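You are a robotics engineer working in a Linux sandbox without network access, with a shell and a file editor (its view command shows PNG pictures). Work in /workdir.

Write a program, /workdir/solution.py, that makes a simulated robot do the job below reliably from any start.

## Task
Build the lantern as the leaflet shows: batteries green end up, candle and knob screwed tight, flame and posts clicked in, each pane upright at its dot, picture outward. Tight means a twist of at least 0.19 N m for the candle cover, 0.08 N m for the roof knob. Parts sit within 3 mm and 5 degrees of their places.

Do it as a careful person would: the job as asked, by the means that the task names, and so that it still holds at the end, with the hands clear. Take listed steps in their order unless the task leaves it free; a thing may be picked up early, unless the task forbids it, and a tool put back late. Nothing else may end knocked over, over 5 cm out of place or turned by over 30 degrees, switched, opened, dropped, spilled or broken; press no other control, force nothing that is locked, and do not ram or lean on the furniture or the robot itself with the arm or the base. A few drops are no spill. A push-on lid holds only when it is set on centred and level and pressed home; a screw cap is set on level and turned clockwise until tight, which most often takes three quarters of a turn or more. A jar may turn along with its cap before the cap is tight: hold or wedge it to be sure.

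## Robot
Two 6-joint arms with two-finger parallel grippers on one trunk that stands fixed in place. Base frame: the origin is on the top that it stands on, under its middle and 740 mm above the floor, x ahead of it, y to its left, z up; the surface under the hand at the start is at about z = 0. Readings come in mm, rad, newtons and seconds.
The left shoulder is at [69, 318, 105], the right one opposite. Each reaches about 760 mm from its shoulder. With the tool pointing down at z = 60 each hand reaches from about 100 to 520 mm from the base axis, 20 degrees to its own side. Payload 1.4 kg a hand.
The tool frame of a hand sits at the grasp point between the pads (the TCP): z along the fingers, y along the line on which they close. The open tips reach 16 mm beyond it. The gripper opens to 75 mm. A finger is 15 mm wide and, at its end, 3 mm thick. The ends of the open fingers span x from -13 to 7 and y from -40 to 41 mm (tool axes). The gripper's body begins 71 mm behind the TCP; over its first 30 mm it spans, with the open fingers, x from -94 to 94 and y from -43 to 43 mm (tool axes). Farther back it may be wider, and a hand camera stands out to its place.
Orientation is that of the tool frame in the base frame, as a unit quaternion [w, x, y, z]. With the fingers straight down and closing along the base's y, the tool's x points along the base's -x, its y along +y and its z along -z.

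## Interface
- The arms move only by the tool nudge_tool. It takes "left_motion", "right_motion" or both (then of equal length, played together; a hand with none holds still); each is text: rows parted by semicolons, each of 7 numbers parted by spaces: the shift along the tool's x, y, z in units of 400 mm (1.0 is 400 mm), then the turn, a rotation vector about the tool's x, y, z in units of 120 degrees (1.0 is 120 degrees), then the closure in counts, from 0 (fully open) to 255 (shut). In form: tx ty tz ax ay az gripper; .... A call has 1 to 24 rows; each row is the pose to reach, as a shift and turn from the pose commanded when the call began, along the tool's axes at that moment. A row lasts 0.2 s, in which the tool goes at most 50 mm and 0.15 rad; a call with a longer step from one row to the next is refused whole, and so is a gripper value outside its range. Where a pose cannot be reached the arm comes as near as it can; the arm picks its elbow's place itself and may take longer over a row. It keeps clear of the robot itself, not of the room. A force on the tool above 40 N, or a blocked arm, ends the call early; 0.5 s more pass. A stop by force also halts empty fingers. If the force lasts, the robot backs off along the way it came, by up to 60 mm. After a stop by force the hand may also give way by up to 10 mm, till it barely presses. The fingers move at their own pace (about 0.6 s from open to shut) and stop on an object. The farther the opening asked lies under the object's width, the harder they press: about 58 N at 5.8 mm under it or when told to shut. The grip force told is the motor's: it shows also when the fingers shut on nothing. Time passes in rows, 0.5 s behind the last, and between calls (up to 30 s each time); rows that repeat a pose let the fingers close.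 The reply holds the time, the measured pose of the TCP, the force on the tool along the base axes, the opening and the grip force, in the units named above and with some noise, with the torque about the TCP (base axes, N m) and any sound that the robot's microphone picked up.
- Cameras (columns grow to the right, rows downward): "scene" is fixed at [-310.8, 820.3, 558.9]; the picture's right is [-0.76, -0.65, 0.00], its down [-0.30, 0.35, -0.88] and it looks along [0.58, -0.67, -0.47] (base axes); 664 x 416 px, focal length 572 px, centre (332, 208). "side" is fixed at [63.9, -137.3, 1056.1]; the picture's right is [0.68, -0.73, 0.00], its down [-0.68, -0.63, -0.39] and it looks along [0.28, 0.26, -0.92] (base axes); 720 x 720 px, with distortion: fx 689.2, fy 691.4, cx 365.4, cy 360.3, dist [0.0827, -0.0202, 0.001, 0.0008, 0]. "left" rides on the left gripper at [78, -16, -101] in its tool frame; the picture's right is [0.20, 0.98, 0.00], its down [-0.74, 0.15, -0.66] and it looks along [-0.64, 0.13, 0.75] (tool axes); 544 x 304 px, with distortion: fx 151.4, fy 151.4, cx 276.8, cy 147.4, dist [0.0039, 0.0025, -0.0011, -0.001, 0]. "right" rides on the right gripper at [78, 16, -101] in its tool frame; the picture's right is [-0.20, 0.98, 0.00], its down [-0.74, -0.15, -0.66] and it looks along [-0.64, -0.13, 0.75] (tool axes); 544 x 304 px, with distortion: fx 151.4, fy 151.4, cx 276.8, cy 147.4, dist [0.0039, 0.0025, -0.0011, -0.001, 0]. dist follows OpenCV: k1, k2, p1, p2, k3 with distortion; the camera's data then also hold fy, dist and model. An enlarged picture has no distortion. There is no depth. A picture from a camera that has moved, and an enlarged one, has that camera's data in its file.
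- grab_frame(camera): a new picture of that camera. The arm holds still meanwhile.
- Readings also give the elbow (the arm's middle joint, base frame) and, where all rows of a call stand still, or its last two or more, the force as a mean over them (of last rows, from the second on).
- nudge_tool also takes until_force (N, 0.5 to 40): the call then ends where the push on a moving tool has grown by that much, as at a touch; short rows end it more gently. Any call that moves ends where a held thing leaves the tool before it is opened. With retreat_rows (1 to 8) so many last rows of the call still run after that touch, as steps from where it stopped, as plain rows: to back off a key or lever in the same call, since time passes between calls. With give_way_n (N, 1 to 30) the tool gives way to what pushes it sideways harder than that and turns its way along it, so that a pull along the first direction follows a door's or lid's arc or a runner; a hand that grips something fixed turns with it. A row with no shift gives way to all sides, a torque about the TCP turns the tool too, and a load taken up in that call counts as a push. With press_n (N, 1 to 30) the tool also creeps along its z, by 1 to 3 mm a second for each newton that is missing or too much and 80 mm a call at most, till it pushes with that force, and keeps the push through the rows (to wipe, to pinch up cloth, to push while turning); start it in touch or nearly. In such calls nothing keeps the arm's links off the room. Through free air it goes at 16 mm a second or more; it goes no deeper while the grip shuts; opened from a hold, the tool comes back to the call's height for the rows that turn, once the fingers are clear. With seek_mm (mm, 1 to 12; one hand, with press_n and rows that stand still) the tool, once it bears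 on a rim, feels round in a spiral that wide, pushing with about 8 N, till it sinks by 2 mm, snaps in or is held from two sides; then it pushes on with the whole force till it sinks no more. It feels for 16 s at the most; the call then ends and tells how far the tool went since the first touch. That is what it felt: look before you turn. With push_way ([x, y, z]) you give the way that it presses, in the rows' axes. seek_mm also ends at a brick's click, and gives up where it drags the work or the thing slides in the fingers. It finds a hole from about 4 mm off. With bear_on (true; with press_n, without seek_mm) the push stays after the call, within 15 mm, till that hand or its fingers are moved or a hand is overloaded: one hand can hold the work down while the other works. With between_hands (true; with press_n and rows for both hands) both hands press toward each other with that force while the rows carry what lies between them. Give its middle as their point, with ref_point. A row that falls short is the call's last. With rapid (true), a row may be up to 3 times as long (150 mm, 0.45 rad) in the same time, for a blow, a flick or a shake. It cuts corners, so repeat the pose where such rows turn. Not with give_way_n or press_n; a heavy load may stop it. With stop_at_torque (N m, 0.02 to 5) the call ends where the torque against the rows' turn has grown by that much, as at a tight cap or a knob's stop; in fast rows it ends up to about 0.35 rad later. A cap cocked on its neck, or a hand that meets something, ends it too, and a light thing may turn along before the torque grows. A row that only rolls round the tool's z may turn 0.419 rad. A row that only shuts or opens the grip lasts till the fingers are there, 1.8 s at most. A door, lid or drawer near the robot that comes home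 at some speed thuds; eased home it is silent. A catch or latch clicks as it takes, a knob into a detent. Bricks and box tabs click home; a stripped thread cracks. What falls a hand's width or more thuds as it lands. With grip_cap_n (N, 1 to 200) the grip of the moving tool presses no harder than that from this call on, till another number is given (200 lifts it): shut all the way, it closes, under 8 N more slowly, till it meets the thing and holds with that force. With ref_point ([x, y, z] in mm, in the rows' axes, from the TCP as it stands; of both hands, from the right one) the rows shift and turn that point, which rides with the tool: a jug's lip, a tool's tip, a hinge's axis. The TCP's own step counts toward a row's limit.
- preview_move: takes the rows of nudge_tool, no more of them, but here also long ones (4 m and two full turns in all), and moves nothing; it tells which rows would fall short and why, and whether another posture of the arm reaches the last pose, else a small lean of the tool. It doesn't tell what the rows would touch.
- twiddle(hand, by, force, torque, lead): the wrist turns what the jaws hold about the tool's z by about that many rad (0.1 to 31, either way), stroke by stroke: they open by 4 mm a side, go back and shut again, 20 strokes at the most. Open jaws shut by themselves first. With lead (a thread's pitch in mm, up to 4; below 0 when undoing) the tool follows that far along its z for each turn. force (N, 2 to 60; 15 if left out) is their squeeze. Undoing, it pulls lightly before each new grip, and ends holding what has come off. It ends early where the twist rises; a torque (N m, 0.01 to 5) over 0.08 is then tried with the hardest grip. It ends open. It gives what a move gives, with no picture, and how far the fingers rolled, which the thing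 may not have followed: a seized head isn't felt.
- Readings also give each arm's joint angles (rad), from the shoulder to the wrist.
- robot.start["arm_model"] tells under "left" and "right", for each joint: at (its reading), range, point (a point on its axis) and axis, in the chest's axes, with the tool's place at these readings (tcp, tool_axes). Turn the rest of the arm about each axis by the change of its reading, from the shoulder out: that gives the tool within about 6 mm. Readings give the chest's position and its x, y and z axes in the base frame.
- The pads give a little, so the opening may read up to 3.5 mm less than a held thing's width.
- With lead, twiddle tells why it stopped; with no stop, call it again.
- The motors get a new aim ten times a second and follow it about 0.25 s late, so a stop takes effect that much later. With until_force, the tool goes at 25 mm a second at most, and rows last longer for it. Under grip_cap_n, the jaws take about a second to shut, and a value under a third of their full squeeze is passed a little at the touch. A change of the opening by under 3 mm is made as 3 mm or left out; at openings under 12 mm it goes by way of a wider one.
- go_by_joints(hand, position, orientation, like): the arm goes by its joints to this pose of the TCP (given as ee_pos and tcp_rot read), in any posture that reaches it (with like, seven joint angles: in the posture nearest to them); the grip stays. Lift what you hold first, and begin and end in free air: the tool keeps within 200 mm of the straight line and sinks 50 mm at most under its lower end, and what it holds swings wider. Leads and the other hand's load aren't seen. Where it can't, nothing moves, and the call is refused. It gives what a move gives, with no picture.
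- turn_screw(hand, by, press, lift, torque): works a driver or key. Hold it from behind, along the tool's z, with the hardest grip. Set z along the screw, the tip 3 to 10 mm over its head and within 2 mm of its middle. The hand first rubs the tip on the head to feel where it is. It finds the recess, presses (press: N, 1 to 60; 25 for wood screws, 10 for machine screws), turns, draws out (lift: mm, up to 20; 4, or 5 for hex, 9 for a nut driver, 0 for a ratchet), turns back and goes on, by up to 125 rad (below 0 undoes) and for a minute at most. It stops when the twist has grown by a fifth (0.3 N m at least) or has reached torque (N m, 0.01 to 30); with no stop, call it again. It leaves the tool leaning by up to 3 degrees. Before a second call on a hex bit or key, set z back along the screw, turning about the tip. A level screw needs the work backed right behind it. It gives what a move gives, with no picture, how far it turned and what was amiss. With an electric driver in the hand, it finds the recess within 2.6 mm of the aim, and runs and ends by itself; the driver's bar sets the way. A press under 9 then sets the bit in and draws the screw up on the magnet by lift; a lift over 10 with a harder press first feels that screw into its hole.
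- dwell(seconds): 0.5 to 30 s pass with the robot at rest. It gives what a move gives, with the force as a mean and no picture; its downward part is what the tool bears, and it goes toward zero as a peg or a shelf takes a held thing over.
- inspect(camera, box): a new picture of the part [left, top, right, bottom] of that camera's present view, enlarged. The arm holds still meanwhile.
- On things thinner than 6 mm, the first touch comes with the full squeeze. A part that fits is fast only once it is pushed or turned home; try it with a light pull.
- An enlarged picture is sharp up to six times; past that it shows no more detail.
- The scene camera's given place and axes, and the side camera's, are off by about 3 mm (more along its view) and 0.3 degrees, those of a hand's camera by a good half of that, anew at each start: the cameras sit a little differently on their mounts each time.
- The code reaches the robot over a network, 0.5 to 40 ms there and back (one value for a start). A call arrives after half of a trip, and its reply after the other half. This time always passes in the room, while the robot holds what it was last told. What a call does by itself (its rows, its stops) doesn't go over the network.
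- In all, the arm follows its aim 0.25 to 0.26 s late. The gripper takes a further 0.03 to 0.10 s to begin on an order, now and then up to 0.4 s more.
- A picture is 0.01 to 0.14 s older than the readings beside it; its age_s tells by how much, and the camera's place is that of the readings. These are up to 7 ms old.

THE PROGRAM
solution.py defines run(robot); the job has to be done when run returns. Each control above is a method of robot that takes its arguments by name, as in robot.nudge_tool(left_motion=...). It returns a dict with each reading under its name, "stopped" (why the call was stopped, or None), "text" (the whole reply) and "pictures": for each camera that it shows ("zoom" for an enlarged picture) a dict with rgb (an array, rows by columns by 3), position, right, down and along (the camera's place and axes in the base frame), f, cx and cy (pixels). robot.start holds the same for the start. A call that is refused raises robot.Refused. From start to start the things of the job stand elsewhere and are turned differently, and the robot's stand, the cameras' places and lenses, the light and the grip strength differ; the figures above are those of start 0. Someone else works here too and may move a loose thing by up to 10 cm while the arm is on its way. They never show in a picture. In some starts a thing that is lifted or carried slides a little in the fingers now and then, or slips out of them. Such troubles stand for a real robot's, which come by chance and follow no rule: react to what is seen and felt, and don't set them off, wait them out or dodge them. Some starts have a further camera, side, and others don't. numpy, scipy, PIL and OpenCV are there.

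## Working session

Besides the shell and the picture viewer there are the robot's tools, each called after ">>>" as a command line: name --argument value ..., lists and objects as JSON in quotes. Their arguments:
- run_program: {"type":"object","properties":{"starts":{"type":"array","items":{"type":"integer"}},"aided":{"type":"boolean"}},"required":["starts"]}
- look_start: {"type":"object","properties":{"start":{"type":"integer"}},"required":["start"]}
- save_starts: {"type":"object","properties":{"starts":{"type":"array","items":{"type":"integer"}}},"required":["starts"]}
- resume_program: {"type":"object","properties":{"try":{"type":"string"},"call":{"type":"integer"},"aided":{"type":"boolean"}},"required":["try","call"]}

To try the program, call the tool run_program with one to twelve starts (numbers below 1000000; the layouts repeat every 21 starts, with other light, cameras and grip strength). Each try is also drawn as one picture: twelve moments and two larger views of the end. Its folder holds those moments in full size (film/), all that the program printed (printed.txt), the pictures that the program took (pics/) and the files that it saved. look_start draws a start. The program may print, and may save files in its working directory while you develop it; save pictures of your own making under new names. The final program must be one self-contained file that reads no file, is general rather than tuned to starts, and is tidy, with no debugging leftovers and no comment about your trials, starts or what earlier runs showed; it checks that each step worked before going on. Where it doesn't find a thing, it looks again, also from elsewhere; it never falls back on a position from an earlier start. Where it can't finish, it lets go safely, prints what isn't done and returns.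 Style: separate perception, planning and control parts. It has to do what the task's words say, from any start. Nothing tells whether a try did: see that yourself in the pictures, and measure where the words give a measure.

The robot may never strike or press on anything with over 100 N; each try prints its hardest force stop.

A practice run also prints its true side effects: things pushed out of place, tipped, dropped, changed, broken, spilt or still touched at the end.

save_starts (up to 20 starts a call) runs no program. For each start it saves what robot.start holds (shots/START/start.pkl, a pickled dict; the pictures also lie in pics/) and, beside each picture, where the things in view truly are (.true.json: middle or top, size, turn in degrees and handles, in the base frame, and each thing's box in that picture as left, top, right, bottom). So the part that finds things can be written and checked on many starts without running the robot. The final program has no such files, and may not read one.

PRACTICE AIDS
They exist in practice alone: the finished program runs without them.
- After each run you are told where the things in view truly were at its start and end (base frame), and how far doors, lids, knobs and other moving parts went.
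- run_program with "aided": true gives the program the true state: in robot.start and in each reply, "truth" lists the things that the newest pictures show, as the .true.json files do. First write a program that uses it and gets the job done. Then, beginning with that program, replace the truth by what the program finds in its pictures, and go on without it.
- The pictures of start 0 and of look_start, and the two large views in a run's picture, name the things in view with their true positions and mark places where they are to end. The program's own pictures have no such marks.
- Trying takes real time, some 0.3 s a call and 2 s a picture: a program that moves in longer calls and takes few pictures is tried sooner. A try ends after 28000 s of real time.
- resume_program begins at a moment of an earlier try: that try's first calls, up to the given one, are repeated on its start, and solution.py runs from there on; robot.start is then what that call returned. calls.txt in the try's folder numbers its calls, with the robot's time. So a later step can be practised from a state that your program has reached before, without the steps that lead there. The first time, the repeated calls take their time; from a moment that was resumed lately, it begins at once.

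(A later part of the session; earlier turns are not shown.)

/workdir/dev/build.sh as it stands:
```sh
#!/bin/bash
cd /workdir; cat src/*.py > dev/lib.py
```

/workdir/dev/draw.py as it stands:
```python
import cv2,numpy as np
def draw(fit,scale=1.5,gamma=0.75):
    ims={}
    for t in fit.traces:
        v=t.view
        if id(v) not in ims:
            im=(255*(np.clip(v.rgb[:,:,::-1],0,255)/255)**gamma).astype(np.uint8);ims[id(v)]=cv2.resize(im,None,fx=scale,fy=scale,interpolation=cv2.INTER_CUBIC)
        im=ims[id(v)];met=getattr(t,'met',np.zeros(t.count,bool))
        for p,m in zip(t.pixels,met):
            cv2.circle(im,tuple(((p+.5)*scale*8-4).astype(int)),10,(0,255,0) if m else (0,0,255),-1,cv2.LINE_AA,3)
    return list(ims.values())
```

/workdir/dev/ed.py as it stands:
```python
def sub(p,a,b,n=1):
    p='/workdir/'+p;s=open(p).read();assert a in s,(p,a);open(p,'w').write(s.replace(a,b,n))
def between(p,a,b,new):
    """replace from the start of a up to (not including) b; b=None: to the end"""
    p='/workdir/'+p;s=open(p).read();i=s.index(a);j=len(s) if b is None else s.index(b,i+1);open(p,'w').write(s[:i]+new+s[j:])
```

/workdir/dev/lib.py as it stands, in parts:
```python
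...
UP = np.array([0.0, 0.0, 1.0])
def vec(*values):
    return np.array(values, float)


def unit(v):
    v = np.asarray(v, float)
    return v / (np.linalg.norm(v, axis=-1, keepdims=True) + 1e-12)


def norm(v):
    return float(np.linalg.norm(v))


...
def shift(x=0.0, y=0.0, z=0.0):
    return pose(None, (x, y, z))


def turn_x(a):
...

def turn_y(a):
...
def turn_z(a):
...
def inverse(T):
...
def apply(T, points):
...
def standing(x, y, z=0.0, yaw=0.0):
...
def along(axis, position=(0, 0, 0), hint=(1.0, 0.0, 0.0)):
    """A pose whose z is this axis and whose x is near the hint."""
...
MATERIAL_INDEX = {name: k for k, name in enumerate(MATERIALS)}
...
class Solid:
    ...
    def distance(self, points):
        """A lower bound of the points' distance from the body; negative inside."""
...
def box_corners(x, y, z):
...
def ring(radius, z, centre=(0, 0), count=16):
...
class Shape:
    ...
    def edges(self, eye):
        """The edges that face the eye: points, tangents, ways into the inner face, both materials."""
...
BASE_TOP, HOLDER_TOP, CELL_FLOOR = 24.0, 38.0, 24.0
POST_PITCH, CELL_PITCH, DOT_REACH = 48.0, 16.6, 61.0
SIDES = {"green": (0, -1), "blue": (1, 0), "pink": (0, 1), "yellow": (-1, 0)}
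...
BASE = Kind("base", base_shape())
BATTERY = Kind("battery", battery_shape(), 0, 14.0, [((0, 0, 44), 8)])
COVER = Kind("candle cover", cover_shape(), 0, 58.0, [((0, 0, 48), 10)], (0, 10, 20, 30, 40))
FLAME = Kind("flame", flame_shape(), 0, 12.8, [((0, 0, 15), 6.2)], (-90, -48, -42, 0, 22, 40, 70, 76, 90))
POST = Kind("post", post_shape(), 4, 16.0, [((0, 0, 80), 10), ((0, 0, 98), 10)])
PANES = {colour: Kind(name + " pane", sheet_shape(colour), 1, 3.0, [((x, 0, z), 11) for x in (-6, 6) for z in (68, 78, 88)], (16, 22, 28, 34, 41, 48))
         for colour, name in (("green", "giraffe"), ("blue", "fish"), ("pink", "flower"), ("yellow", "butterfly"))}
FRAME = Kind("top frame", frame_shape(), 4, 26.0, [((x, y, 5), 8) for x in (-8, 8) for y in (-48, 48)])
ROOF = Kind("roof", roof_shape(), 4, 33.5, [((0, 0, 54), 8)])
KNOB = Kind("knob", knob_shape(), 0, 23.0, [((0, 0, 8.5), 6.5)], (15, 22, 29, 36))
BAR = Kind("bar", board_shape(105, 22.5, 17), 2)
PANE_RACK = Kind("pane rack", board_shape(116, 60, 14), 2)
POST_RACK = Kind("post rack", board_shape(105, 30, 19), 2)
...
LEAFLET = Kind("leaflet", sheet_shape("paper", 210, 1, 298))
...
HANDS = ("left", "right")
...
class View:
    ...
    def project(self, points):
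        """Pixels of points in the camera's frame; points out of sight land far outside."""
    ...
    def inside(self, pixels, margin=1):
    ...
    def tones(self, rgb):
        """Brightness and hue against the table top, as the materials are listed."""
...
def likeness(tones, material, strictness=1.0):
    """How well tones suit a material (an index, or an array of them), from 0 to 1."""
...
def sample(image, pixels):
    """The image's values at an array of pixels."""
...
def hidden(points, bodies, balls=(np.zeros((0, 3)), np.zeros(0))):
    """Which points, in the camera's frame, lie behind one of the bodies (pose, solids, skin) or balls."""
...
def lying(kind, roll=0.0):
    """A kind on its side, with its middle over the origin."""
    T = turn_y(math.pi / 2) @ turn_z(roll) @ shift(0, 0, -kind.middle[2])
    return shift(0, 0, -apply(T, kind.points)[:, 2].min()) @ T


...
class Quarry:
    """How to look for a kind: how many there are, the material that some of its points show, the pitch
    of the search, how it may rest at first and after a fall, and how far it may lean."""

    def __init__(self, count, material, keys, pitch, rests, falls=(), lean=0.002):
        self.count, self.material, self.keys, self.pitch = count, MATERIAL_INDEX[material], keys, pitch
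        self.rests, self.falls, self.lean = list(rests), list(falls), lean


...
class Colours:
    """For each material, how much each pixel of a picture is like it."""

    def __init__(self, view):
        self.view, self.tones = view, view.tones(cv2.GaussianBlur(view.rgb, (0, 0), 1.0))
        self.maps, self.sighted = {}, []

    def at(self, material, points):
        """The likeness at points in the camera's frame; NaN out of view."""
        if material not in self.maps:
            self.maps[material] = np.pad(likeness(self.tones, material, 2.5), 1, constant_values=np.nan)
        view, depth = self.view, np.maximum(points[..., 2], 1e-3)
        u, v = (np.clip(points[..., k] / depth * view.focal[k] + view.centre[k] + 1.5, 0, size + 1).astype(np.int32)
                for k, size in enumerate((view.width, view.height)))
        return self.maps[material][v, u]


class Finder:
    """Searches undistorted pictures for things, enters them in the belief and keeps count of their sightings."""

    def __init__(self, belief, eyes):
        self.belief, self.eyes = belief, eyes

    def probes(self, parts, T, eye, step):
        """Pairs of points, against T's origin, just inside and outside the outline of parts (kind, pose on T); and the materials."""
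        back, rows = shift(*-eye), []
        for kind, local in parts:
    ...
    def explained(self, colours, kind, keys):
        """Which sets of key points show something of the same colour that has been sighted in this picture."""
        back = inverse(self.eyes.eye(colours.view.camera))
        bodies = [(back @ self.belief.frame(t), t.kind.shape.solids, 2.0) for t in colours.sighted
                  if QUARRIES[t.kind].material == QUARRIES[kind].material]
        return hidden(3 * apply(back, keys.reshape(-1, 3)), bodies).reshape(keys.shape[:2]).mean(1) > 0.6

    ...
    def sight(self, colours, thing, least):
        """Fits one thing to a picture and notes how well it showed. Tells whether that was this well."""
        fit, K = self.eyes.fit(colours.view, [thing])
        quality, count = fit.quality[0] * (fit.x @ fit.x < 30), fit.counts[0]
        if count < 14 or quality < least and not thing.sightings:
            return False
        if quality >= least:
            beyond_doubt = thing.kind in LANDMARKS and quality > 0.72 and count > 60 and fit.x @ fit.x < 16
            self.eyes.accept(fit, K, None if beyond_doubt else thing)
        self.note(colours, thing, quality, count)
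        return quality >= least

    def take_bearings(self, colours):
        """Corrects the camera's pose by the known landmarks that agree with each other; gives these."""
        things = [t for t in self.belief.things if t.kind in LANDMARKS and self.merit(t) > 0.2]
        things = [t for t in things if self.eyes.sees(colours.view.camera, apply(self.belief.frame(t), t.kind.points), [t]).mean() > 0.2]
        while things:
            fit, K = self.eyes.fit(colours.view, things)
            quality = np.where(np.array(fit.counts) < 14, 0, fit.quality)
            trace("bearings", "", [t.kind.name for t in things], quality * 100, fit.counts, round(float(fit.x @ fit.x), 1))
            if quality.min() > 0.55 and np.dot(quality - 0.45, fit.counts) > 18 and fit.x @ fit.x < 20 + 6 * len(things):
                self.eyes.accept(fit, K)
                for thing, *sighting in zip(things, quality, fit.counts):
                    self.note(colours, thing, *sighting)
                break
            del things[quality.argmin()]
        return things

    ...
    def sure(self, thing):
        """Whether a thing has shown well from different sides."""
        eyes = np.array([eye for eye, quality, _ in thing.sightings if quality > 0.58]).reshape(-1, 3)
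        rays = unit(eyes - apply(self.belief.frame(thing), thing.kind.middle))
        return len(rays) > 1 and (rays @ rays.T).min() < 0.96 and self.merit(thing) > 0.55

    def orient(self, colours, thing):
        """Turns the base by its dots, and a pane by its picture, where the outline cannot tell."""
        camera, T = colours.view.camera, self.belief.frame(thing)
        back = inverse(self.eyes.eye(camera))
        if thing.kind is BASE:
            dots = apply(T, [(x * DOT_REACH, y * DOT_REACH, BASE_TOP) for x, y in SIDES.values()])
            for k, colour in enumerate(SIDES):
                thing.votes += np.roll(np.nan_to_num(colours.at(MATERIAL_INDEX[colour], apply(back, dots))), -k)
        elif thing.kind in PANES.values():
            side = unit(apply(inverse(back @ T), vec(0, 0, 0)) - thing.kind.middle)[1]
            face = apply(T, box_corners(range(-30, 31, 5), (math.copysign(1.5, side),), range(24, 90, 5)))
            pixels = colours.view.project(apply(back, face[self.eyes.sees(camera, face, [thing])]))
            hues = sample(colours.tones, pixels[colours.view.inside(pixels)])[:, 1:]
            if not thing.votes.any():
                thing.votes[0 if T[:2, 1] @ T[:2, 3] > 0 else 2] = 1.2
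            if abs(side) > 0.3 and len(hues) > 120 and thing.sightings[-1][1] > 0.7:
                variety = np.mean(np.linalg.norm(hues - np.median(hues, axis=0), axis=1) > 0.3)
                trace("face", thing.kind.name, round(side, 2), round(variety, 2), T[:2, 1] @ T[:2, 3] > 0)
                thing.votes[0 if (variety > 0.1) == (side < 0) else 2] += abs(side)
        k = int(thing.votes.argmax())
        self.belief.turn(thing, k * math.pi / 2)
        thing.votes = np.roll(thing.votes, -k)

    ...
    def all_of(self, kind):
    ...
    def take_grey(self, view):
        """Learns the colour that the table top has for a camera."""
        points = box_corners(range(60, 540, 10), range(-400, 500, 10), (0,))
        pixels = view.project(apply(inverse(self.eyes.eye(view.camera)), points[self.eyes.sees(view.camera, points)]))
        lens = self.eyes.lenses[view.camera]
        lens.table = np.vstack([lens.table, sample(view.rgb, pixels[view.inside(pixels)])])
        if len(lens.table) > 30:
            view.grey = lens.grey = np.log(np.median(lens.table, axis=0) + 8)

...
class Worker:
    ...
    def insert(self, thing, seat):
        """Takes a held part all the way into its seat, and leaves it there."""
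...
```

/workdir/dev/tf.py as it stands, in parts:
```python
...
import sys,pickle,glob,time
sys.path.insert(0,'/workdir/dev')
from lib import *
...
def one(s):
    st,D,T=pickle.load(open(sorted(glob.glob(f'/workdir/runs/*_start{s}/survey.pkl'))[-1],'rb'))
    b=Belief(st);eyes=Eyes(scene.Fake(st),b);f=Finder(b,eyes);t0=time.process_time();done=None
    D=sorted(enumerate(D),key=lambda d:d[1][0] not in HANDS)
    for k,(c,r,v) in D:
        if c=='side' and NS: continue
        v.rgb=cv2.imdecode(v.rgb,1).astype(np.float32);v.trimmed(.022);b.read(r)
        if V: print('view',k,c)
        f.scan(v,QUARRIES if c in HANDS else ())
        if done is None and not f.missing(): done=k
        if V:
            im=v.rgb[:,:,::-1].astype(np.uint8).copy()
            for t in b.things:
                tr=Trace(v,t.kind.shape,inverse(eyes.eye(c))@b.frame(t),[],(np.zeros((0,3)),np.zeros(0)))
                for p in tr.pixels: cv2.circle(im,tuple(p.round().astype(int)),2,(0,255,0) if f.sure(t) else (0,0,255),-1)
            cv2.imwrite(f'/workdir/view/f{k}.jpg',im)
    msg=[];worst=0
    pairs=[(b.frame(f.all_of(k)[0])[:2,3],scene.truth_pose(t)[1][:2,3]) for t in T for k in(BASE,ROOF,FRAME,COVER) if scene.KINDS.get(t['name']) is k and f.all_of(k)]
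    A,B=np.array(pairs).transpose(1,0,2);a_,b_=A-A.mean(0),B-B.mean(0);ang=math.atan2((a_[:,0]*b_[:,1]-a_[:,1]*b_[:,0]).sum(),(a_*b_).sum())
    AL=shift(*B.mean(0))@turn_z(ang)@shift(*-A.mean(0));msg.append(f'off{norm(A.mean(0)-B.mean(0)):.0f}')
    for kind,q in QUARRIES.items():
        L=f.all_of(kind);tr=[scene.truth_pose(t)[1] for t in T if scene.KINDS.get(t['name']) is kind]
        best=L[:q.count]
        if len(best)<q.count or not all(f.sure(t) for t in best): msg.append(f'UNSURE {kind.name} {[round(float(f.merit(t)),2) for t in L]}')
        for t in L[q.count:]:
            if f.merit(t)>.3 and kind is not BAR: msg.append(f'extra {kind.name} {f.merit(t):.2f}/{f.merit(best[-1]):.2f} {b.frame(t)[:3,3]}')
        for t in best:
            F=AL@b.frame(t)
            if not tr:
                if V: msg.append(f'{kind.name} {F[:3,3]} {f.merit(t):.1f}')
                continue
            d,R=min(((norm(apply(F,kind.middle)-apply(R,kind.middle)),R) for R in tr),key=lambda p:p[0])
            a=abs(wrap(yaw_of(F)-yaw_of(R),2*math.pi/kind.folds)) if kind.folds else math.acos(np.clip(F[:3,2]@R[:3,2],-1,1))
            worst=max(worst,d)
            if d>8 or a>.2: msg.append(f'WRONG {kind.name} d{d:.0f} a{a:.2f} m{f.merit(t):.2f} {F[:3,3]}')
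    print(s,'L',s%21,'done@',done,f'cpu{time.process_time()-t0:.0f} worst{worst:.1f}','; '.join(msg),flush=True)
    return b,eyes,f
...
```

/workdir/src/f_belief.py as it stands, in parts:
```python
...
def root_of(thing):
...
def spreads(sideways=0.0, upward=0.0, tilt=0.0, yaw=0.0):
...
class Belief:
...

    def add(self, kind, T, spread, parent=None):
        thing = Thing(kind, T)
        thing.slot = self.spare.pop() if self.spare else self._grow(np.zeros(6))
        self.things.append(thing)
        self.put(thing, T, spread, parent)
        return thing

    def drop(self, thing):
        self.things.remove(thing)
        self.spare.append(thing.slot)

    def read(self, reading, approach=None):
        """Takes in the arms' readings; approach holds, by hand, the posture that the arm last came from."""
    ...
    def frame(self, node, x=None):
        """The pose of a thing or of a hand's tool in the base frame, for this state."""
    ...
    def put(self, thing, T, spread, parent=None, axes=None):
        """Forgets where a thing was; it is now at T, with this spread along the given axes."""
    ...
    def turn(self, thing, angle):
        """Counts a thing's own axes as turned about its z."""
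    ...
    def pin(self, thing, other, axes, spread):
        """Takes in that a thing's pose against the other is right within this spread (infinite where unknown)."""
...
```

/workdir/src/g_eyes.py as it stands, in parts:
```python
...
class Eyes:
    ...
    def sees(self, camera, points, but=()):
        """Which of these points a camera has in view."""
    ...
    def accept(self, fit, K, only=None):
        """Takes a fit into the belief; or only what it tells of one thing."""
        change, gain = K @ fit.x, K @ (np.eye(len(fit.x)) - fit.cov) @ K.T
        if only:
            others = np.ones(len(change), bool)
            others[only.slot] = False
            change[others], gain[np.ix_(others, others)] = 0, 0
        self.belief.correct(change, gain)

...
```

```bash
cd /workdir && cat > src/h_find.py <<'E'


# ============================================================================
# Perception: finding things
# ============================================================================

def lying(kind, roll=0.0):
    """A kind on its side, with its middle over the origin."""
    T = turn_y(math.pi / 2) @ turn_z(roll) @ shift(0, 0, -kind.middle[2])
    return shift(0, 0, -apply(T, kind.points)[:, 2].min()) @ T


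def on_axis(*heights):
    return np.outer(heights, UP)


class Quarry:
    """How to look for a kind: how many there are, the material that some of its points show, the pitch
    of the search, how it may rest at first and after a fall, and the parts (kind, pose) that it holds."""

    def __init__(self, count, material, keys, pitch, rests=(shift(),), falls=(), load=(), lean=0.002, rise=0.15):
        self.count, self.material, self.keys, self.pitch = count, MATERIAL_INDEX[material], keys, pitch
        self.rests, self.falls, self.load, self.lean, self.rise = list(rests), list(falls), list(load), lean, rise


PANE_SLOTS = {"green": (60, -40), "blue": (-60, 40), "pink": (-60, -40), "yellow": (60, 40)}
QUARRIES = {
    BASE: Quarry(1, "brown", ring(55, BASE_TOP, count=8), 6),
    ROOF: Quarry(1, "slate", ring(38, 28, count=6), 6),
    FRAME: Quarry(1, "brown", ring(55, 8, count=8), 6, [shift(z=18)], [shift()]),
    COVER: Quarry(1, "wax", on_axis(31, 50), 5, falls=[lying(COVER)]),
    PANE_RACK: Quarry(1, "wood", ring(45, 14, count=8), 9, load=[(PANES[c], shift(x, y, 5)) for c, (x, y) in PANE_SLOTS.items()]),
    POST_RACK: Quarry(1, "wood", ring(22, 19, count=6), 5, load=[(POST, shift(x, 0, 19)) for x in (-78, -26, 26, 78)]),
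    BATTERY: Quarry(3, "lime", on_axis(44), 2.5, falls=[lying(BATTERY), shift(z=5)]),
    FLAME: Quarry(1, "orange", on_axis(17), 2.5, [lying(FLAME), shift(z=8)], lean=0.03, rise=3),
    KNOB: Quarry(1, "red", on_axis(18), 3, [shift(z=6)], [lying(KNOB)], rise=8),
    BAR: Quarry(1, "wood", ring(15, 17, count=4), 7),
    LEAFLET: Quarry(1, "paper", on_axis(*range(40, 280, 20)), 14, [turn_x(-0.425)], lean=0.01),
    POST: Quarry(0, "brown", on_axis(25, 50, 75, 100), 3.5, [], [lying(POST)]),
}
LANDMARKS = (BASE, ROOF, FRAME, COVER, PANE_RACK, POST_RACK)
TABLE_RANGE = ((20, 570), (-660, 660))
LEAFLET_RANGE = ((470, 690), (-500, 500))


class Colours:
    """For each material, how much each pixel of a picture is like it."""

    def __init__(self, view):
        self.view, self.tones = view, view.tones(cv2.GaussianBlur(view.rgb, (0, 0), 1.0))
        self.maps, self.sighted = {}, []

    def at(self, material, points):
        """The likeness at points in the camera's frame; NaN out of view."""
        if material not in self.maps:
            self.maps[material] = np.pad(likeness(self.tones, material, 2.5), 1, constant_values=np.nan)
        view, depth = self.view, np.maximum(points[..., 2], 1e-3)
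        u, v = (np.clip(points[..., k] / depth * view.focal[k] + view.centre[k] + 1.5, 0, size + 1).astype(np.int32)
                for k, size in enumerate((view.width, view.height)))
        return self.maps[material][v, u]


def probes(parts, eye, step):
    """Pairs of points just inside and outside the outlines of parts (kind, pose), and the materials inside."""
    rows, owners = [], []
    for k, (kind, T) in enumerate(parts):
        E = kind.shape.edges(apply(inverse(T), eye))
        E = E[E[:, 10] == 0]
        rows.append(np.column_stack([apply(T, E[:, :3]), E[:, 3:6] @ T[:3, :3].T, E[:, 6:9] @ T[:3, :3].T, E[:, 9]]))
    E = np.vstack(rows)
    E = E[::1 + len(E) // 120]
    sight = unit(E[:, :3] - eye)
    out = unit(np.cross(E[:, 3:6], sight))
    out *= -np.sign((out * E[:, 6:9]).sum(1))[:, None] * step
    bodies = [(shift(*-eye) @ T, kind.shape.solids, -0.35) for kind, T in parts]
    rim = ~hidden(E[:, :3] + out - eye + (300 if len(parts) == 1 else 0) * sight, bodies)
    return E[rim, :3] - out[rim], E[rim, :3] + out[rim], E[rim, 9].astype(int)


def hunches(colours, eye, parts, spots, pitch, span):
    """For each spot on the table: how well the outlines of parts fit there at best, and at which yaw."""
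    reach = max(np.linalg.norm(apply(T, kind.points)[:, :2], axis=1).max() for kind, T in parts)
    yaws = np.linspace(0, span, int(span * reach / pitch / 1.5) + 1, endpoint=False)
    scores = np.zeros((len(spots), len(yaws)))
    cells = np.unique(np.round(unit(spots - eye[:3, 3]) * 3), axis=0, return_inverse=True)[1].ravel()
    for cell in range(cells.max() + 1):
        some = np.flatnonzero(cells == cell)
        middle = spots[some].mean(0)
        origins = apply(inverse(eye), spots[some]).astype(np.float32)[:, None]
        step = max(0.7 * pitch, 2 * norm(middle - eye[:3, 3]) / colours.view.focal[0])
        for k, yaw in enumerate(yaws):
            inner, outer, materials = probes([(kind, turn_z(yaw) @ T) for kind, T in parts], eye[:3, 3] - middle, step)
            for material in np.unique(materials):
                a, b = (colours.at(material, origins + (side[materials == material] @ eye[:3, :3]).astype(np.float32))
                        for side in (inner, outer))
                scores[some, k] += np.nan_to_num((a - b) / (a + b + 0.25), nan=0.1).clip(-0.1, 0.55).sum(1) / len(materials) / 0.55
    return scores.max(1), yaws[scores.argmax(1)]


class Finder:
    """Searches undistorted pictures for things, enters them in the belief and keeps count of their sightings."""

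    def __init__(self, belief, eyes):
        self.belief, self.eyes = belief, eyes

    # ---- what is known

    def loose(self, kind=None):
        """The things that stand on the table by themselves, the surest first."""
        things = [t for t in self.belief.things if t.parent is None and t.kind in QUARRIES and kind in (None, t.kind)]
        return sorted(things, key=lambda t: -self.merit(t))

    def merit(self, thing):
        return sum(np.clip(quality - 0.42, -0.15, 0.5) * min(count / 30, 1) for _, quality, count in thing.sightings)

    def sure(self, thing):
        """Whether a thing has shown well from different sides."""
        eyes = np.array([eye for eye, quality, _ in thing.sightings if quality > 0.56]).reshape(-1, 3)
        rays = unit(eyes - apply(self.belief.frame(thing), thing.kind.middle))
        return len(rays) > 1 and (rays @ rays.T).min() < 0.96 and self.merit(thing) > 0.55

    def missing(self):
        return [kind for kind, quarry in QUARRIES.items() if sum(self.sure(t) for t in self.loose(kind)) < quarry.count]

    def overlaps(self, thing):
        """Whether a better known thing takes up the same room."""
        points = apply(self.belief.frame(thing), 0.7 * thing.kind.points + 0.3 * thing.kind.middle)
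        for other in self.belief.things:
            root, alike = root_of(other), other.kind is thing.kind
            if root is not thing and (self.merit(root) >= self.merit(thing) if alike else root.kind in LANDMARKS and self.sure(root)):
                local = apply(inverse(self.belief.frame(other)), points)
                depth = np.min([solid.distance(local) for solid in other.kind.shape.solids], axis=0)
                if (depth < (9 if alike else -1)).mean() > 0.3:
                    return True
        return False

    # ---- sighting known things

    def fit(self, colours, things):
        """Fits things, with all that they carry. Gives the fit, its gain, and for each thing its quality and its count of edges."""
        parts = [t for t in self.belief.things if root_of(t) in things]
        fit, K = self.eyes.fit(colours.view, parts)
        counts = np.array([[count * (root_of(t) is thing) for t, count in zip(parts, fit.counts)] for thing in things])
        plausible = fit.x @ fit.x < 24 + 5 * len(parts)
        return fit, K, plausible * (counts @ fit.quality) / np.maximum(counts.sum(1), 14), counts.sum(1)

    def note(self, colours, thing, quality, count):
        thing.sightings.append((self.eyes.eye(colours.view.camera)[:3, 3], quality, count))
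        trace("sight", thing.kind.name, round(quality, 2), count, self.belief.frame(thing)[:3, 3])
        if quality >= 0.5:
            for part in self.belief.family(thing):
                colours.sighted.append(part)
                if quality > 0.6 and root_of(part).kind is not BASE or len(self.belief.family(thing)) == 1:
                    self.orient(colours, part)

    def sight(self, colours, thing, least):
        """Fits one thing to a picture and notes how well it showed. Tells whether that was this well."""
        fit, K, (quality,), (count,) = self.fit(colours, [thing])
        if count < 14 * len(fit.counts) or quality < least and not thing.sightings:
            return False
        if quality >= least:
            beyond_doubt = thing.kind in LANDMARKS and quality > 0.72 and count > 60 and fit.x @ fit.x < 12 + 4 * len(fit.counts)
            self.eyes.accept(fit, K, None if beyond_doubt else self.belief.family(thing))
        self.note(colours, thing, quality, count)
        return quality >= least

    def in_view(self, colours, thing):
        parts = self.belief.family(thing)
        points = np.vstack([apply(self.belief.frame(t), t.kind.points[::3]) for t in parts])
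        local = apply(inverse(self.eyes.eye(colours.view.camera)), points)
        return (colours.view.inside(colours.view.project(local)) & self.eyes.sees(colours.view.camera, points, parts)).mean() > 0.25

    def take_bearings(self, colours):
        """Corrects the camera's pose by the known landmarks that agree with each other; gives these."""
        things = [t for t in self.loose() if t.kind in LANDMARKS and self.merit(t) > 0.2 and self.in_view(colours, t)]
        while things:
            fit, K, quality, counts = self.fit(colours, things)
            trace("bearings", "", [t.kind.name for t in things], quality * 100, counts, round(float(fit.x @ fit.x), 1))
            if quality.min() > 0.52 and np.dot(quality - 0.45, counts) > 18:
                self.eyes.accept(fit, K)
                for sighting in zip(things, quality, counts):
                    self.note(colours, *sighting)
                break
            del things[quality.argmin()]
        return things

    def orient(self, colours, thing):
        """Turns the base by its dots, and a pane by its picture, where the outline cannot tell."""
        camera, T = colours.view.camera, self.belief.frame(thing)
        back = inverse(self.eyes.eye(camera))
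        if thing.kind is BASE:
            dots = apply(T, [(x * DOT_REACH, y * DOT_REACH, BASE_TOP) for x, y in SIDES.values()])
            for k, colour in enumerate(SIDES):
                thing.votes += np.roll(np.nan_to_num(colours.at(MATERIAL_INDEX[colour], apply(back, dots))), -k)
        elif thing.kind in PANES.values():
            side = unit(apply(inverse(back @ T), vec(0, 0, 0)) - thing.kind.middle)[1]
            face = apply(T, box_corners(range(-30, 31, 5), (math.copysign(1.5, side),), range(24, 90, 5)))
            pixels = colours.view.project(apply(back, face[self.eyes.sees(camera, face, [thing])]))
            hues = sample(colours.tones, pixels[colours.view.inside(pixels)])[:, 1:]
            if abs(side) > 0.3 and len(hues) > 150:
                variety = np.mean(np.linalg.norm(hues - np.median(hues, axis=0), axis=1) > 0.3)
                trace("face", thing.kind.name, round(side, 2), round(variety, 2))
                thing.votes[0 if (variety > 0.2) == (side < 0) else 2] += abs(side)
        k = int(thing.votes.argmax())
        self.belief.turn(thing, k * math.pi / 2)
        thing.votes = np.roll(thing.votes, -k)

    # ---- searching

    def explained(self, colours, kind, keys):
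        """Which sets of key points show something of the same colour that has been sighted in this picture."""
        back = inverse(self.eyes.eye(colours.view.camera))
        bodies = [(back @ self.belief.frame(t), t.kind.shape.solids, 2.0) for t in colours.sighted
                  if t in self.belief.things and QUARRIES[kind].material in t.kind.shape.samples[:, 18:]]
        return hidden(3 * apply(back, keys.reshape(-1, 3)), bodies).reshape(keys.shape[:2]).mean(1) > 0.6

    def candidates(self, colours, kind, load, outline, rests):
        """The likeliest poses of a kind with its load, within an outline (x and y ranges), the best first."""
        quarry, eye = QUARRIES[kind], self.eyes.eye(colours.view.camera)
        spots = box_corners(*(np.arange(low, high, quarry.pitch) for low, high in outline), (0,))
        found = []
        for rest in rests:
            level = abs(rest[2, 2]) > 0.999
            keys = apply(rest, quarry.keys)
            keys = keys if level else keys * UP if kind is LEAFLET else (keys * UP)[:1]
            like = np.nan_to_num(colours.at(quarry.material, apply(inverse(eye), spots[:, None] + keys)), nan=0.1).mean(1)
            likely = np.argsort(-like)[:min(3000, (like > 0.12).sum())]
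            likely = likely[~self.explained(colours, kind, spots[likely, None] + keys)]
            if len(likely):
                folds = 1 if not level or any(k in PANES.values() for k, _ in load) else 4 if kind is BASE else kind.folds or np.inf
                parts = [(k, rest @ T) for k, T in [(kind, shift())] + load]
                scores, yaws = hunches(colours, eye, parts, spots[likely], quarry.pitch, 2 * math.pi / folds)
                found += [(score, standing(*spot, yaw) @ rest) for score, spot, yaw in zip(scores, spots[likely], yaws) if score > 0.3]
        best = []
        for score, T in sorted(found, key=lambda pair: -pair[0]):
            if all(norm(T[:3, 3] - other[:3, 3]) > max(4 * quarry.pitch, 0.4 * kind.radius) for other in best):
                best.append(T)
                trace("hunch", kind.name, round(score, 2), T[:3, 3])
                if len(best) > quarry.count + 1:
                    break
        return best

    def try_at(self, colours, thing, T):
        """Puts a thing where a camera seems to show it, as unsure as that camera's pose is. Tells whether it fits there."""
        belief, quarry, middle = self.belief, QUARRIES[thing.kind], apply(T, thing.kind.middle)
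        camera = belief.cameras[colours.view.camera]
        if self.explained(colours, thing.kind, apply(T, quarry.keys)[None])[0]:
            return False
        belief.put(thing, T, spreads(300, quarry.rise, quarry.lean, 1), axes=shift(*middle))
        ray = along(middle - belief.frame(camera)[:3, 3], middle)
        belief.pin(thing, camera, ray, vec(0.7 * quarry.pitch, 0.7 * quarry.pitch, *[np.inf] * 4))
        reach = np.linalg.norm((apply(T, thing.kind.points) - middle)[:, :2], axis=1).max()
        belief.pin(thing, camera, shift(*middle), vec(*[np.inf] * 5, min(quarry.pitch / reach, 0.25)))
        return not self.overlaps(thing) and self.sight(colours, thing, 0.58)

    def discover(self, colours, kind):
        """Enters the things of a kind that a picture shows."""
        belief, quarry = self.belief, QUARRIES[kind]
        for T in self.candidates(colours, kind, quarry.load, LEAFLET_RANGE if kind is LEAFLET else TABLE_RANGE, quarry.rests):
            thing = belief.add(kind, T, spreads())
            for part, local in quarry.load:
                lean = vec(0.6, 0.6, 0.3, 0.02, 0.02, 0.02) if part is POST else vec(0.6, 0.6, 0.3, 0.05, 0.003, 0.008)
                belief.add(part, T @ local, lean, thing, T @ local).votes[0] = 0.7
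            if not self.try_at(colours, thing, T):
                belief.drop(thing)

    def relocate(self, colours, thing, centre, reach):
        """Searches a picture for a known thing that has been moved or has fallen. Tells whether it was found."""
        belief, quarry, back = self.belief, QUARRIES[thing.kind], inverse(self.belief.frame(thing))
        load = [(t.kind, back @ belief.frame(t)) for t in belief.family(thing)[1:]]
        outline = [(max(c - reach, -60 if k == 0 else low), min(c + reach, high + 60)) for k, (c, (low, high)) in enumerate(zip(centre, TABLE_RANGE))]
        for T in self.candidates(colours, thing.kind, load, outline, quarry.rests + quarry.falls):
            before = belief.snapshot()
            thing.sightings, thing.votes = [], np.zeros(4)
            if self.try_at(colours, thing, T):
                return True
            belief.restore(before)
        return False

    def take_grey(self, view):
        """Learns the colour that the table top has for a camera."""
        points = box_corners(range(60, 540, 10), range(-400, 500, 10), (0,))
        pixels = view.project(apply(inverse(self.eyes.eye(view.camera)), points[self.eyes.sees(view.camera, points)]))
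        lens = self.eyes.lenses[view.camera]
        lens.table = np.vstack([lens.table, sample(view.rgb, pixels[view.inside(pixels)])])
        if len(lens.table) > 30:
            view.grey = lens.grey = np.log(np.median(lens.table, axis=0) + 8)

    def scan(self, view, discover=True):
        """Takes in one picture of the survey: sights what is known, forgets what proves unreal, and enters what is new."""
        self.take_grey(view)
        colours = Colours(view)
        done = self.take_bearings(colours)
        for group in (LANDMARKS, [kind for kind in QUARRIES if kind not in LANDMARKS]):
            for thing in self.loose():
                if thing.kind in group and thing not in done and self.in_view(colours, thing):
                    if not self.sight(colours, thing, 0.5) and self.merit(thing) < 0.08 or self.overlaps(thing):
                        self.belief.drop(thing)
            for kind in group:
                if discover and (kind in self.missing() or kind is BAR):
                    self.discover(colours, kind)
E
cat > /tmp/e1.py <<'E'
import sys;sys.path.insert(0,'/workdir/dev')
from ed import *
sub('src/g_eyes.py','''only what it tells of one thing.''','''only what it tells of some things.''')
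sub('src/g_eyes.py','''            others[only.slot] = False
''','''            for thing in only:
                others[thing.slot] = False
''')
sub('src/f_belief.py','''    def add(self, kind, T, spread, parent=None):''','''    def add(self, kind, T, spread, parent=None, axes=None):''')
sub('src/f_belief.py','''        self.put(thing, T, spread, parent)
        return thing

    def drop(self, thing):
        self.things.remove(thing)
        self.spare.append(thing.slot)
''','''        self.put(thing, T, spread, parent, axes)
        return thing

    def family(self, thing):
        """A thing, and all that rides on it."""
        return [thing] + [member for t in self.things if t.parent is thing for member in self.family(t)]

    def drop(self, thing):
        for member in self.family(thing):
            self.things.remove(member)
            self.spare.append(member.slot)

    def snapshot(self):
        return self.x.copy(), self.P.copy(), [(t, t.parent, t.local) for t in self.things]

    def restore(self, snapshot):
        self.x, self.P, things = snapshot
        for thing, thing.parent, thing.local in things:
            pass
''')
sub('src/f_belief.py','''        for thing, thing.parent, thing.local in things:
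            pass
''','''        for thing, parent, local in things:
            thing.parent, thing.local = parent, local
''')
s=open('/workdir/dev/tf.py').read()
s=s.replace("f.scan(v,QUARRIES if c in HANDS else ())","f.scan(v,c in HANDS)").replace("f.all_of(","f.loose(")
s=s.replace("    for kind,q in QUARRIES.items():\n        L=f.loose(kind);","    for kind,q in list(QUARRIES.items())+[(k,None) for k in PANES.values()]:\n        if q is None or kind is POST:\n            q=Quarry(4 if kind is POST else 1,'any',0,0);L=[t for r in f.loose() for t in b.family(r) if t.kind is kind][:q.count]\n        else: L=f.loose(kind)\n        ")
s=s.replace("if len(best)<q.count or not all(f.sure(t) for t in best): msg","if kind in f.missing(): msg").replace("f.sure(t) else","f.sure(root_of(t)) else")
s=s.replace("            if not tr:\n","            if not tr:\n                if kind in(KNOB,BAR): msg.append(f'{kind.name} {F[:3,3]}')\n")
open('/workdir/dev/tf.py','w').write(s)
E
python3 /tmp/e1.py; sed -i 's/    rows, owners = \[\], \[\]/    rows = []/; s/    for k, (kind, T) in enumerate(parts):/    for kind, T in parts:/' src/h_find.py; bash dev/build.sh; OMP_NUM_THREADS=1 timeout 570 python3 dev/tf.py -n 2>&1 | cut -c1-330
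```

```text
105 L 0 done@ None cpu18 worst3.8 off5; UNSURE battery [1.69, 1.66, 0.32]; knob [ 318. -142.    1.]; bar [262. -85.   0.]; UNSURE leaflet [0.66]
1 L 1 done@ None cpu20 worst1.8 off8; UNSURE battery [2.19]; knob [ 283. -266.    1.]; bar [262. -86.  -0.]; UNSURE leaflet [0.8, 0.11]
107 L 2 done@ None cpu19 worst3.5 off4; knob [ 305. -141.    1.]; bar [259. -85.   0.]; UNSURE leaflet [0.45]
108 L 3 done@ 0 cpu18 worst2.2 off9; knob [ 164. -141.    0.]; bar [264. -35.   0.]
110 L 5 done@ None cpu17 worst3.6 off11; knob [235.  41.   2.]; bar [243. -78.  -0.]; UNSURE leaflet [0.52, 0.35]; extra leaflet 0.35/0.52 [640. 183.  -1.]
109 L 4 done@ None cpu18 worst2.3 off4; knob [ 197. -433.    1.]; bar [ 262. -286.    0.]; UNSURE leaflet []
112 L 7 done@ None cpu15 worst2.4 off8; UNSURE knob []; bar [280. -25.   0.]
111 L 6 done@ 0 cpu17 worst1.3 off5; knob [219. -60.   2.]; bar [263. -88.  -0.]
113 L 8 done@ None cpu16 worst2.7 off4; extra flame 0.64/1.58 [566. 497.  13.]; knob [ 179. -482.    1.]; UNSURE bar [0.4, 0.33]; bar [327. 430.  -0.]
114 L 9 done@ None cpu20 worst911.9 off1; UNSURE flame [0.14, 0.14]; WRONG flame d912 a1.55 m0.14 [429. 368.   8.]; knob [ 164. -411.    1.]; bar [ 262. -385.    0.]; UNSURE leaflet [0.32]
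115 L 10 done@ None cpu15 worst3.2 off3; knob [ 242. -401.    1.]; bar [ 212. -236.    0.]; UNSURE leaflet [0.35, 0.3]; extra leaflet 0.30/0.35 [516.  74.  -0.]
116 L 11 done@ None cpu16 worst3.3 off5; knob [ 191. -122.   -0.]; bar [262. -89.  -0.]; UNSURE leaflet [0.33, 0.3]; extra leaflet 0.30/0.33 [624. 145.   0.]
117 L 12 done@ 11 cpu18 worst7.9 off6; knob [ 216. -105.    1.]; bar [264. -87.   0.]
118 L 13 done@ None cpu17 worst2.1 off4; UNSURE battery [2.13, 0.56, 0.47]; knob [153. -37.  -0.]; bar [212. -36.  -0.]; UNSURE leaflet [0.38]
119 L 14 done@ None cpu18 worst5.6 off14; knob [ 281. -133.    1.]; bar [214. -37.   0.]; UNSURE leaflet [0.5, 0.28]
120 L 15 done@ 11 cpu17 worst1.3 off7; knob [ 205. -187.    1.]; bar [ 262. -285.    0.]
121 L 16 done@ None cpu17 worst1.7 off14; UNSURE battery [1.7, 1.58]; knob [ 232. -180.    1.]; bar [262. -35.   0.]
122 L 17 done@ None cpu21 worst3.0 off7; knob [ 282. -419.   19.]; bar [ 287. -407.   -0.]; UNSURE leaflet [0.3, 0.17, 0.08]
123 L 18 done@ None cpu19 worst1.6 off7; knob [ 182. -102.   18.]; bar [173. -99.   0.]; UNSURE leaflet [0.5, 0.47, 0.15]; extra leaflet 0.47/0.50 [611. 106.  -0.]
124 L 19 done@ 11 cpu14 worst1.8 off4; knob [ 331. -363.    1.]; bar [ 271. -222.    0.]
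125 L 20 done@ 11 cpu16 worst5.9 off9; knob [ 300. -263.    1.]; bar [263. -85.  -0.]
```

```bash
cd /workdir && wc -l src/h_find.py && for s in 109 115 116; do echo == $s; OMP_NUM_THREADS=1 python3 dev/tf.py -n -v +leaflet $s 2>&1 | grep -v "bearings\|face" | grep "sight\|view" | tr -s ' ' | tr '\n' ';' | cut -c1-700; echo; done; python3 -c "
import cv2,numpy as np
ims=[cv2.resize(cv2.imread(f'view/f{k}.jpg'),(800,450)) for k in (2,3,7,8,9,0)]
cv2.imwrite('view/m.jpg',np.vstack([np.hstack(ims[i:i+2]) for i in (0,2,4)]))"
```

```text
301 src/h_find.py
== 109
view 2 left; sight leaflet 0.63 70 [ 651. -160. -2.];view 3 left; sight leaflet 0.31 60 [ 642. -151. -2.]; sight leaflet 0.77 49 [597. -79. 0.];view 4 left;view 5 left;view 6 left;view 7 right; sight leaflet 0.24 57 [603. -62. 0.]; sight leaflet 0.6 59 [586. -55. 0.];view 8 right; sight leaflet 0.29 23 [583. -62. 0.];view 9 right;view 10 right;view 11 right;view 0 scene; sight leaflet 0.23 64 [603. -71. 0.]; sight leaflet 0.06 68 [ 651. -147. -1.];

== 115
view 2 left; sight leaflet 0.9 50 [526. 87. -0.];view 3 left;view 4 left;view 5 left;view 6 left;view 7 right; sight leaflet 0.28 58 [515. 74. -0.]; sight leaflet 0.98 41 [578. 141. -2.];view 8 right; sight leaflet 0.0 32 [582. 143. -2.]; sight leaflet 0.14 40 [516. 75. -0.];view 9 right;view 10 right;view 11 right;view 0 scene; sight leaflet 0.53 48 [516. 74. -0.];

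== 116
view 2 left; sight leaflet 0.78 49 [576. 94. -0.];view 3 left;view 4 left;view 5 left;view 6 left; sight leaflet 0.72 19 [564. 61. 0.];view 7 right; sight leaflet 0.08 24 [568. 92. -0.]; sight leaflet 0.36 51 [568. 64. 0.]; sight leaflet 0.96 27 [616. 144. 0.];view 8 right; sight leaflet 0.0 31 [623. 147. 0.]; sight leaflet 0.15 27 [572. 96. -0.]; sight leaflet 0.43 38 [572. 68. 0.]; sight leaflet 0.75 32 [571. 106. -0.];view 9 right;view 10 right;view 11 right;view 0 scene; sight leaflet 0.03 33 [574. 66. 0.]; sight leaflet 0.18 25 [575. 93. -0.];
```

View /workdir/view/m.jpg

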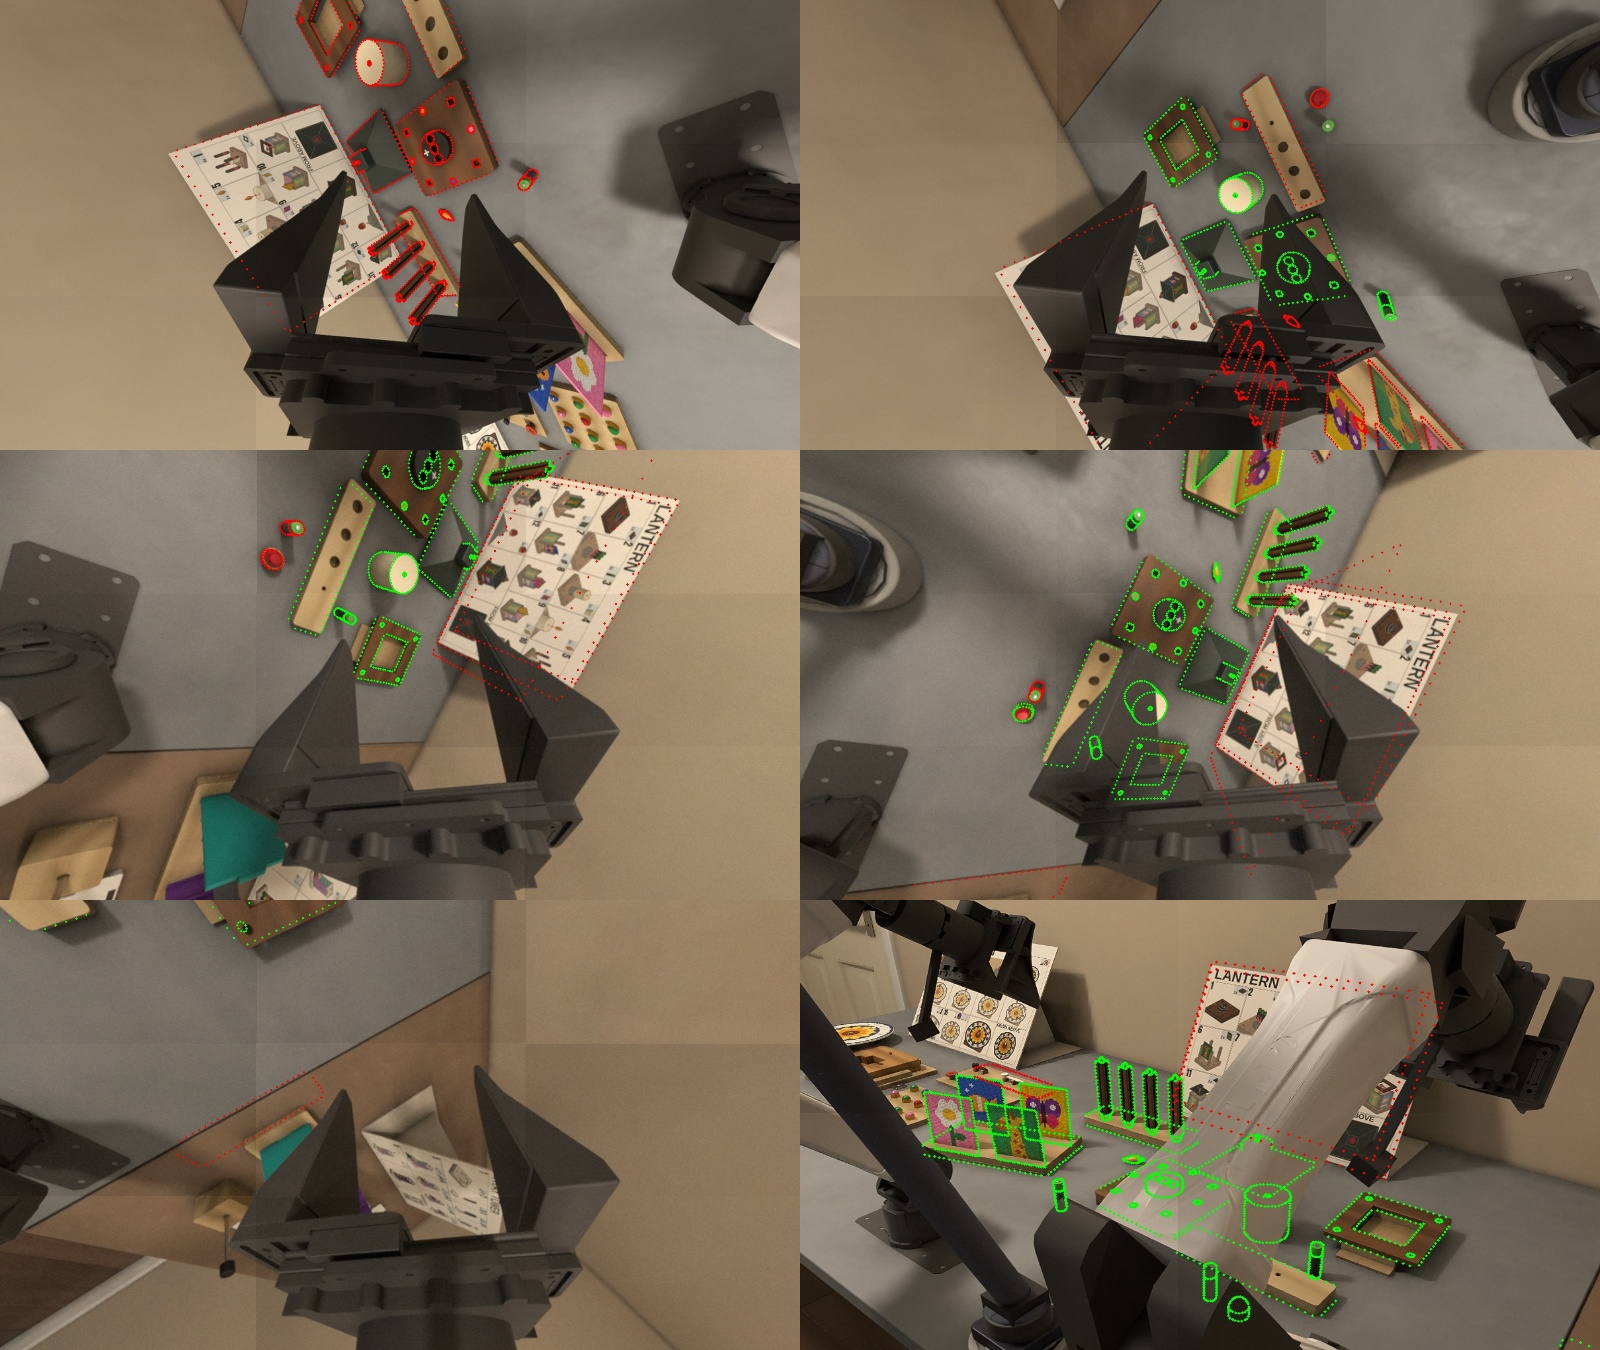

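```bash
cd /workdir && cat > /tmp/e1.py <<'E'
import sys;sys.path.insert(0,'/workdir/dev')
from ed import *
sub('src/h_find.py','''    LEAFLET: Quarry(1, "paper", on_axis(*range(40, 280, 20)), 14, [turn_x(-0.425)], lean=0.01),
''','')
sub('src/h_find.py','''LEAFLET_RANGE = ((470, 690), (-500, 500))
''','''LEAFLET_SPOTS = box_corners(range(470, 690, 6), range(-450, 450, 6), (0,))
LEAFLET_REST = turn_z(-math.pi / 2) @ turn_x(-0.425)
''')
sub('src/h_find.py','keys if level else keys * UP if kind is LEAFLET else (keys * UP)[:1]','keys if level else (keys * UP)[:1]')
sub('src/h_find.py','LEAFLET_RANGE if kind is LEAFLET else TABLE_RANGE','TABLE_RANGE')
sub('src/h_find.py','''        self.belief, self.eyes = belief, eyes
''','''        self.belief, self.eyes = belief, eyes
        self.paper = np.zeros(len(LEAFLET_SPOTS))
''')
sub('src/h_find.py','''                if discover and (kind in self.missing() or kind is BAR):
                    self.discover(colours, kind)
''','''                if discover and (kind in self.missing() or kind is BAR):
                    self.discover(colours, kind)
        self.paper += hunches(colours, self.eyes.eye(view.camera), [(LEAFLET, LEAFLET_REST)], LEAFLET_SPOTS, 14, 0)[0]
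''')
sub('dev/tf.py',"    print(s,'L'","    msg.append(f'leaflet {LEAFLET_SPOTS[f.paper.argmax()]} {f.paper.max():.2f} vs {f.paper[np.linalg.norm(LEAFLET_SPOTS-LEAFLET_SPOTS[f.paper.argmax()],axis=1)>40].max():.2f}')\n    print(s,'L'")
sub('dev/tf.py',"            cv2.imwrite(f'/workdir/view/f{k}.jpg',im)","            for p in v.project(apply(inverse(eyes.eye(c))@shift(*LEAFLET_SPOTS[f.paper.argmax()])@LEAFLET_REST,LEAFLET.shape.samples[:,:3])): cv2.circle(im,tuple(p.round().astype(int)),4,(255,0,0),-1)\n            cv2.imwrite(f'/workdir/view/f{k}.jpg',im)")
E
python3 /tmp/e1.py; bash dev/build.sh; OMP_NUM_THREADS=1 timeout 570 python3 dev/tf.py -n 2>&1 | sed 's/knob \[[^]]*\]; //; s/bar \[[^]]*\]; //' | cut -c1-230; OMP_NUM_THREADS=1 python3 dev/tf.py -n -v +xx 116 | tail -1;  python3 -c "
import cv2,numpy as np
ims=[cv2.resize(cv2.imread(f'view/f{k}.jpg'),(640,360)) for k in (3,7,8,0)]
cv2.imwrite('view/m.jpg',np.vstack([np.hstack(ims[i:i+2]) for i in (0,2)]))"
```

```text
105 L 0 done@ None cpu16 worst6.5 off9; UNSURE battery [1.75, 1.65, 0.32]; leaflet [560.  78.   0.] 3.11 vs 2.55
1 L 1 done@ None cpu18 worst1.8 off9; UNSURE battery [2.2]; leaflet [578.  36.   0.] 3.55 vs 2.75
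107 L 2 done@ 11 cpu18 worst2.4 off5; leaflet [572. 102.   0.] 4.42 vs 2.88
108 L 3 done@ 0 cpu19 worst2.2 off9; leaflet [566. 162.   0.] 4.17 vs 3.27
110 L 5 done@ 8 cpu16 worst3.6 off7; leaflet [578. 126.   0.] 4.46 vs 2.83
109 L 4 done@ 11 cpu20 worst2.3 off5; leaflet [590. -54.   0.] 3.36 vs 2.63
111 L 6 done@ 8 cpu17 worst1.3 off5; leaflet [578. 126.   0.] 4.66 vs 3.00
112 L 7 done@ None cpu16 worst2.5 off7; UNSURE leaflet [578. 234.   0.] 3.22 vs 2.89
113 L 8 done@ 10 cpu18 worst2.7 off4; leaflet [ 572. -258.    0.] 3.55 vs 2.70
114 L 9 done@ 11 cpu21 worst2.3 off1; extra flame 0.36/1.26 [571. 493.   6.]; leaflet [ 578. -174.    0.] 3.91 vs 2.64
115 L 10 done@ 11 cpu15 worst3.5 off3; leaflet [536.  90.   0.] 3.50 vs 2.64
116 L 11 done@ 11 cpu15 worst3.3 off5; leaflet [566.  96.   0.] 3.92 vs 2.61
117 L 12 done@ 11 cpu19 worst8.0 off6; leaflet [566.  96.   0.] 3.61 vs 2.52
118 L 13 done@ None cpu16 worst2.2 off4; UNSURE battery [2.13, 0.56, 0.47]; leaflet [524. 156.   0.] 4.16 vs 2.57
119 L 14 done@ None cpu19 worst10.4 off15; UNSURE battery [1.22, 1.17, 0.15]; WRONG battery d9 a0.00 m0.15 [459. 310.   0.]; WRONG post d10 a0.02 m0.00 [383. 365.  19.]; WRONG post d9 a0.02 m0.00 [377. 417.  19.]; WRONG post d9 a0
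120 L 15 done@ 11 cpu19 worst1.3 off7; leaflet [596. -66.   0.] 3.88 vs 2.72
121 L 16 done@ None cpu19 worst1.6 off14; UNSURE battery [1.7, 1.61]; leaflet [590. 216.   0.] 3.93 vs 3.07
122 L 17 done@ 0 cpu22 worst3.1 off8; extra flame 0.53/1.81 [583. 505.   8.]; leaflet [ 584. -186.    0.] 4.23 vs 2.80
124 L 19 done@ 11 cpu15 worst1.9 off4; leaflet [590.   6.   0.] 3.92 vs 2.90
123 L 18 done@ 9 cpu23 worst2.0 off6; leaflet [572. 108.   0.] 4.18 vs 2.87
125 L 20 done@ 11 cpu17 worst5.0 off9; leaflet [572. 144.   0.] 3.81 vs 2.74
116 L 11 done@ 11 cpu15 worst3.3 off5; pane rack [288. 425.   0.] 2.7; post rack [477. 295.  -0.] 2.9; knob [ 191. -122.   -1.]; knob [ 191. -122.   -1.] 1.0; bar [262. -89.  -0.]; bar [262. -89.  -0.] 1.4; leaflet [566.  96.   0.] 3.92 vs 2.61
```

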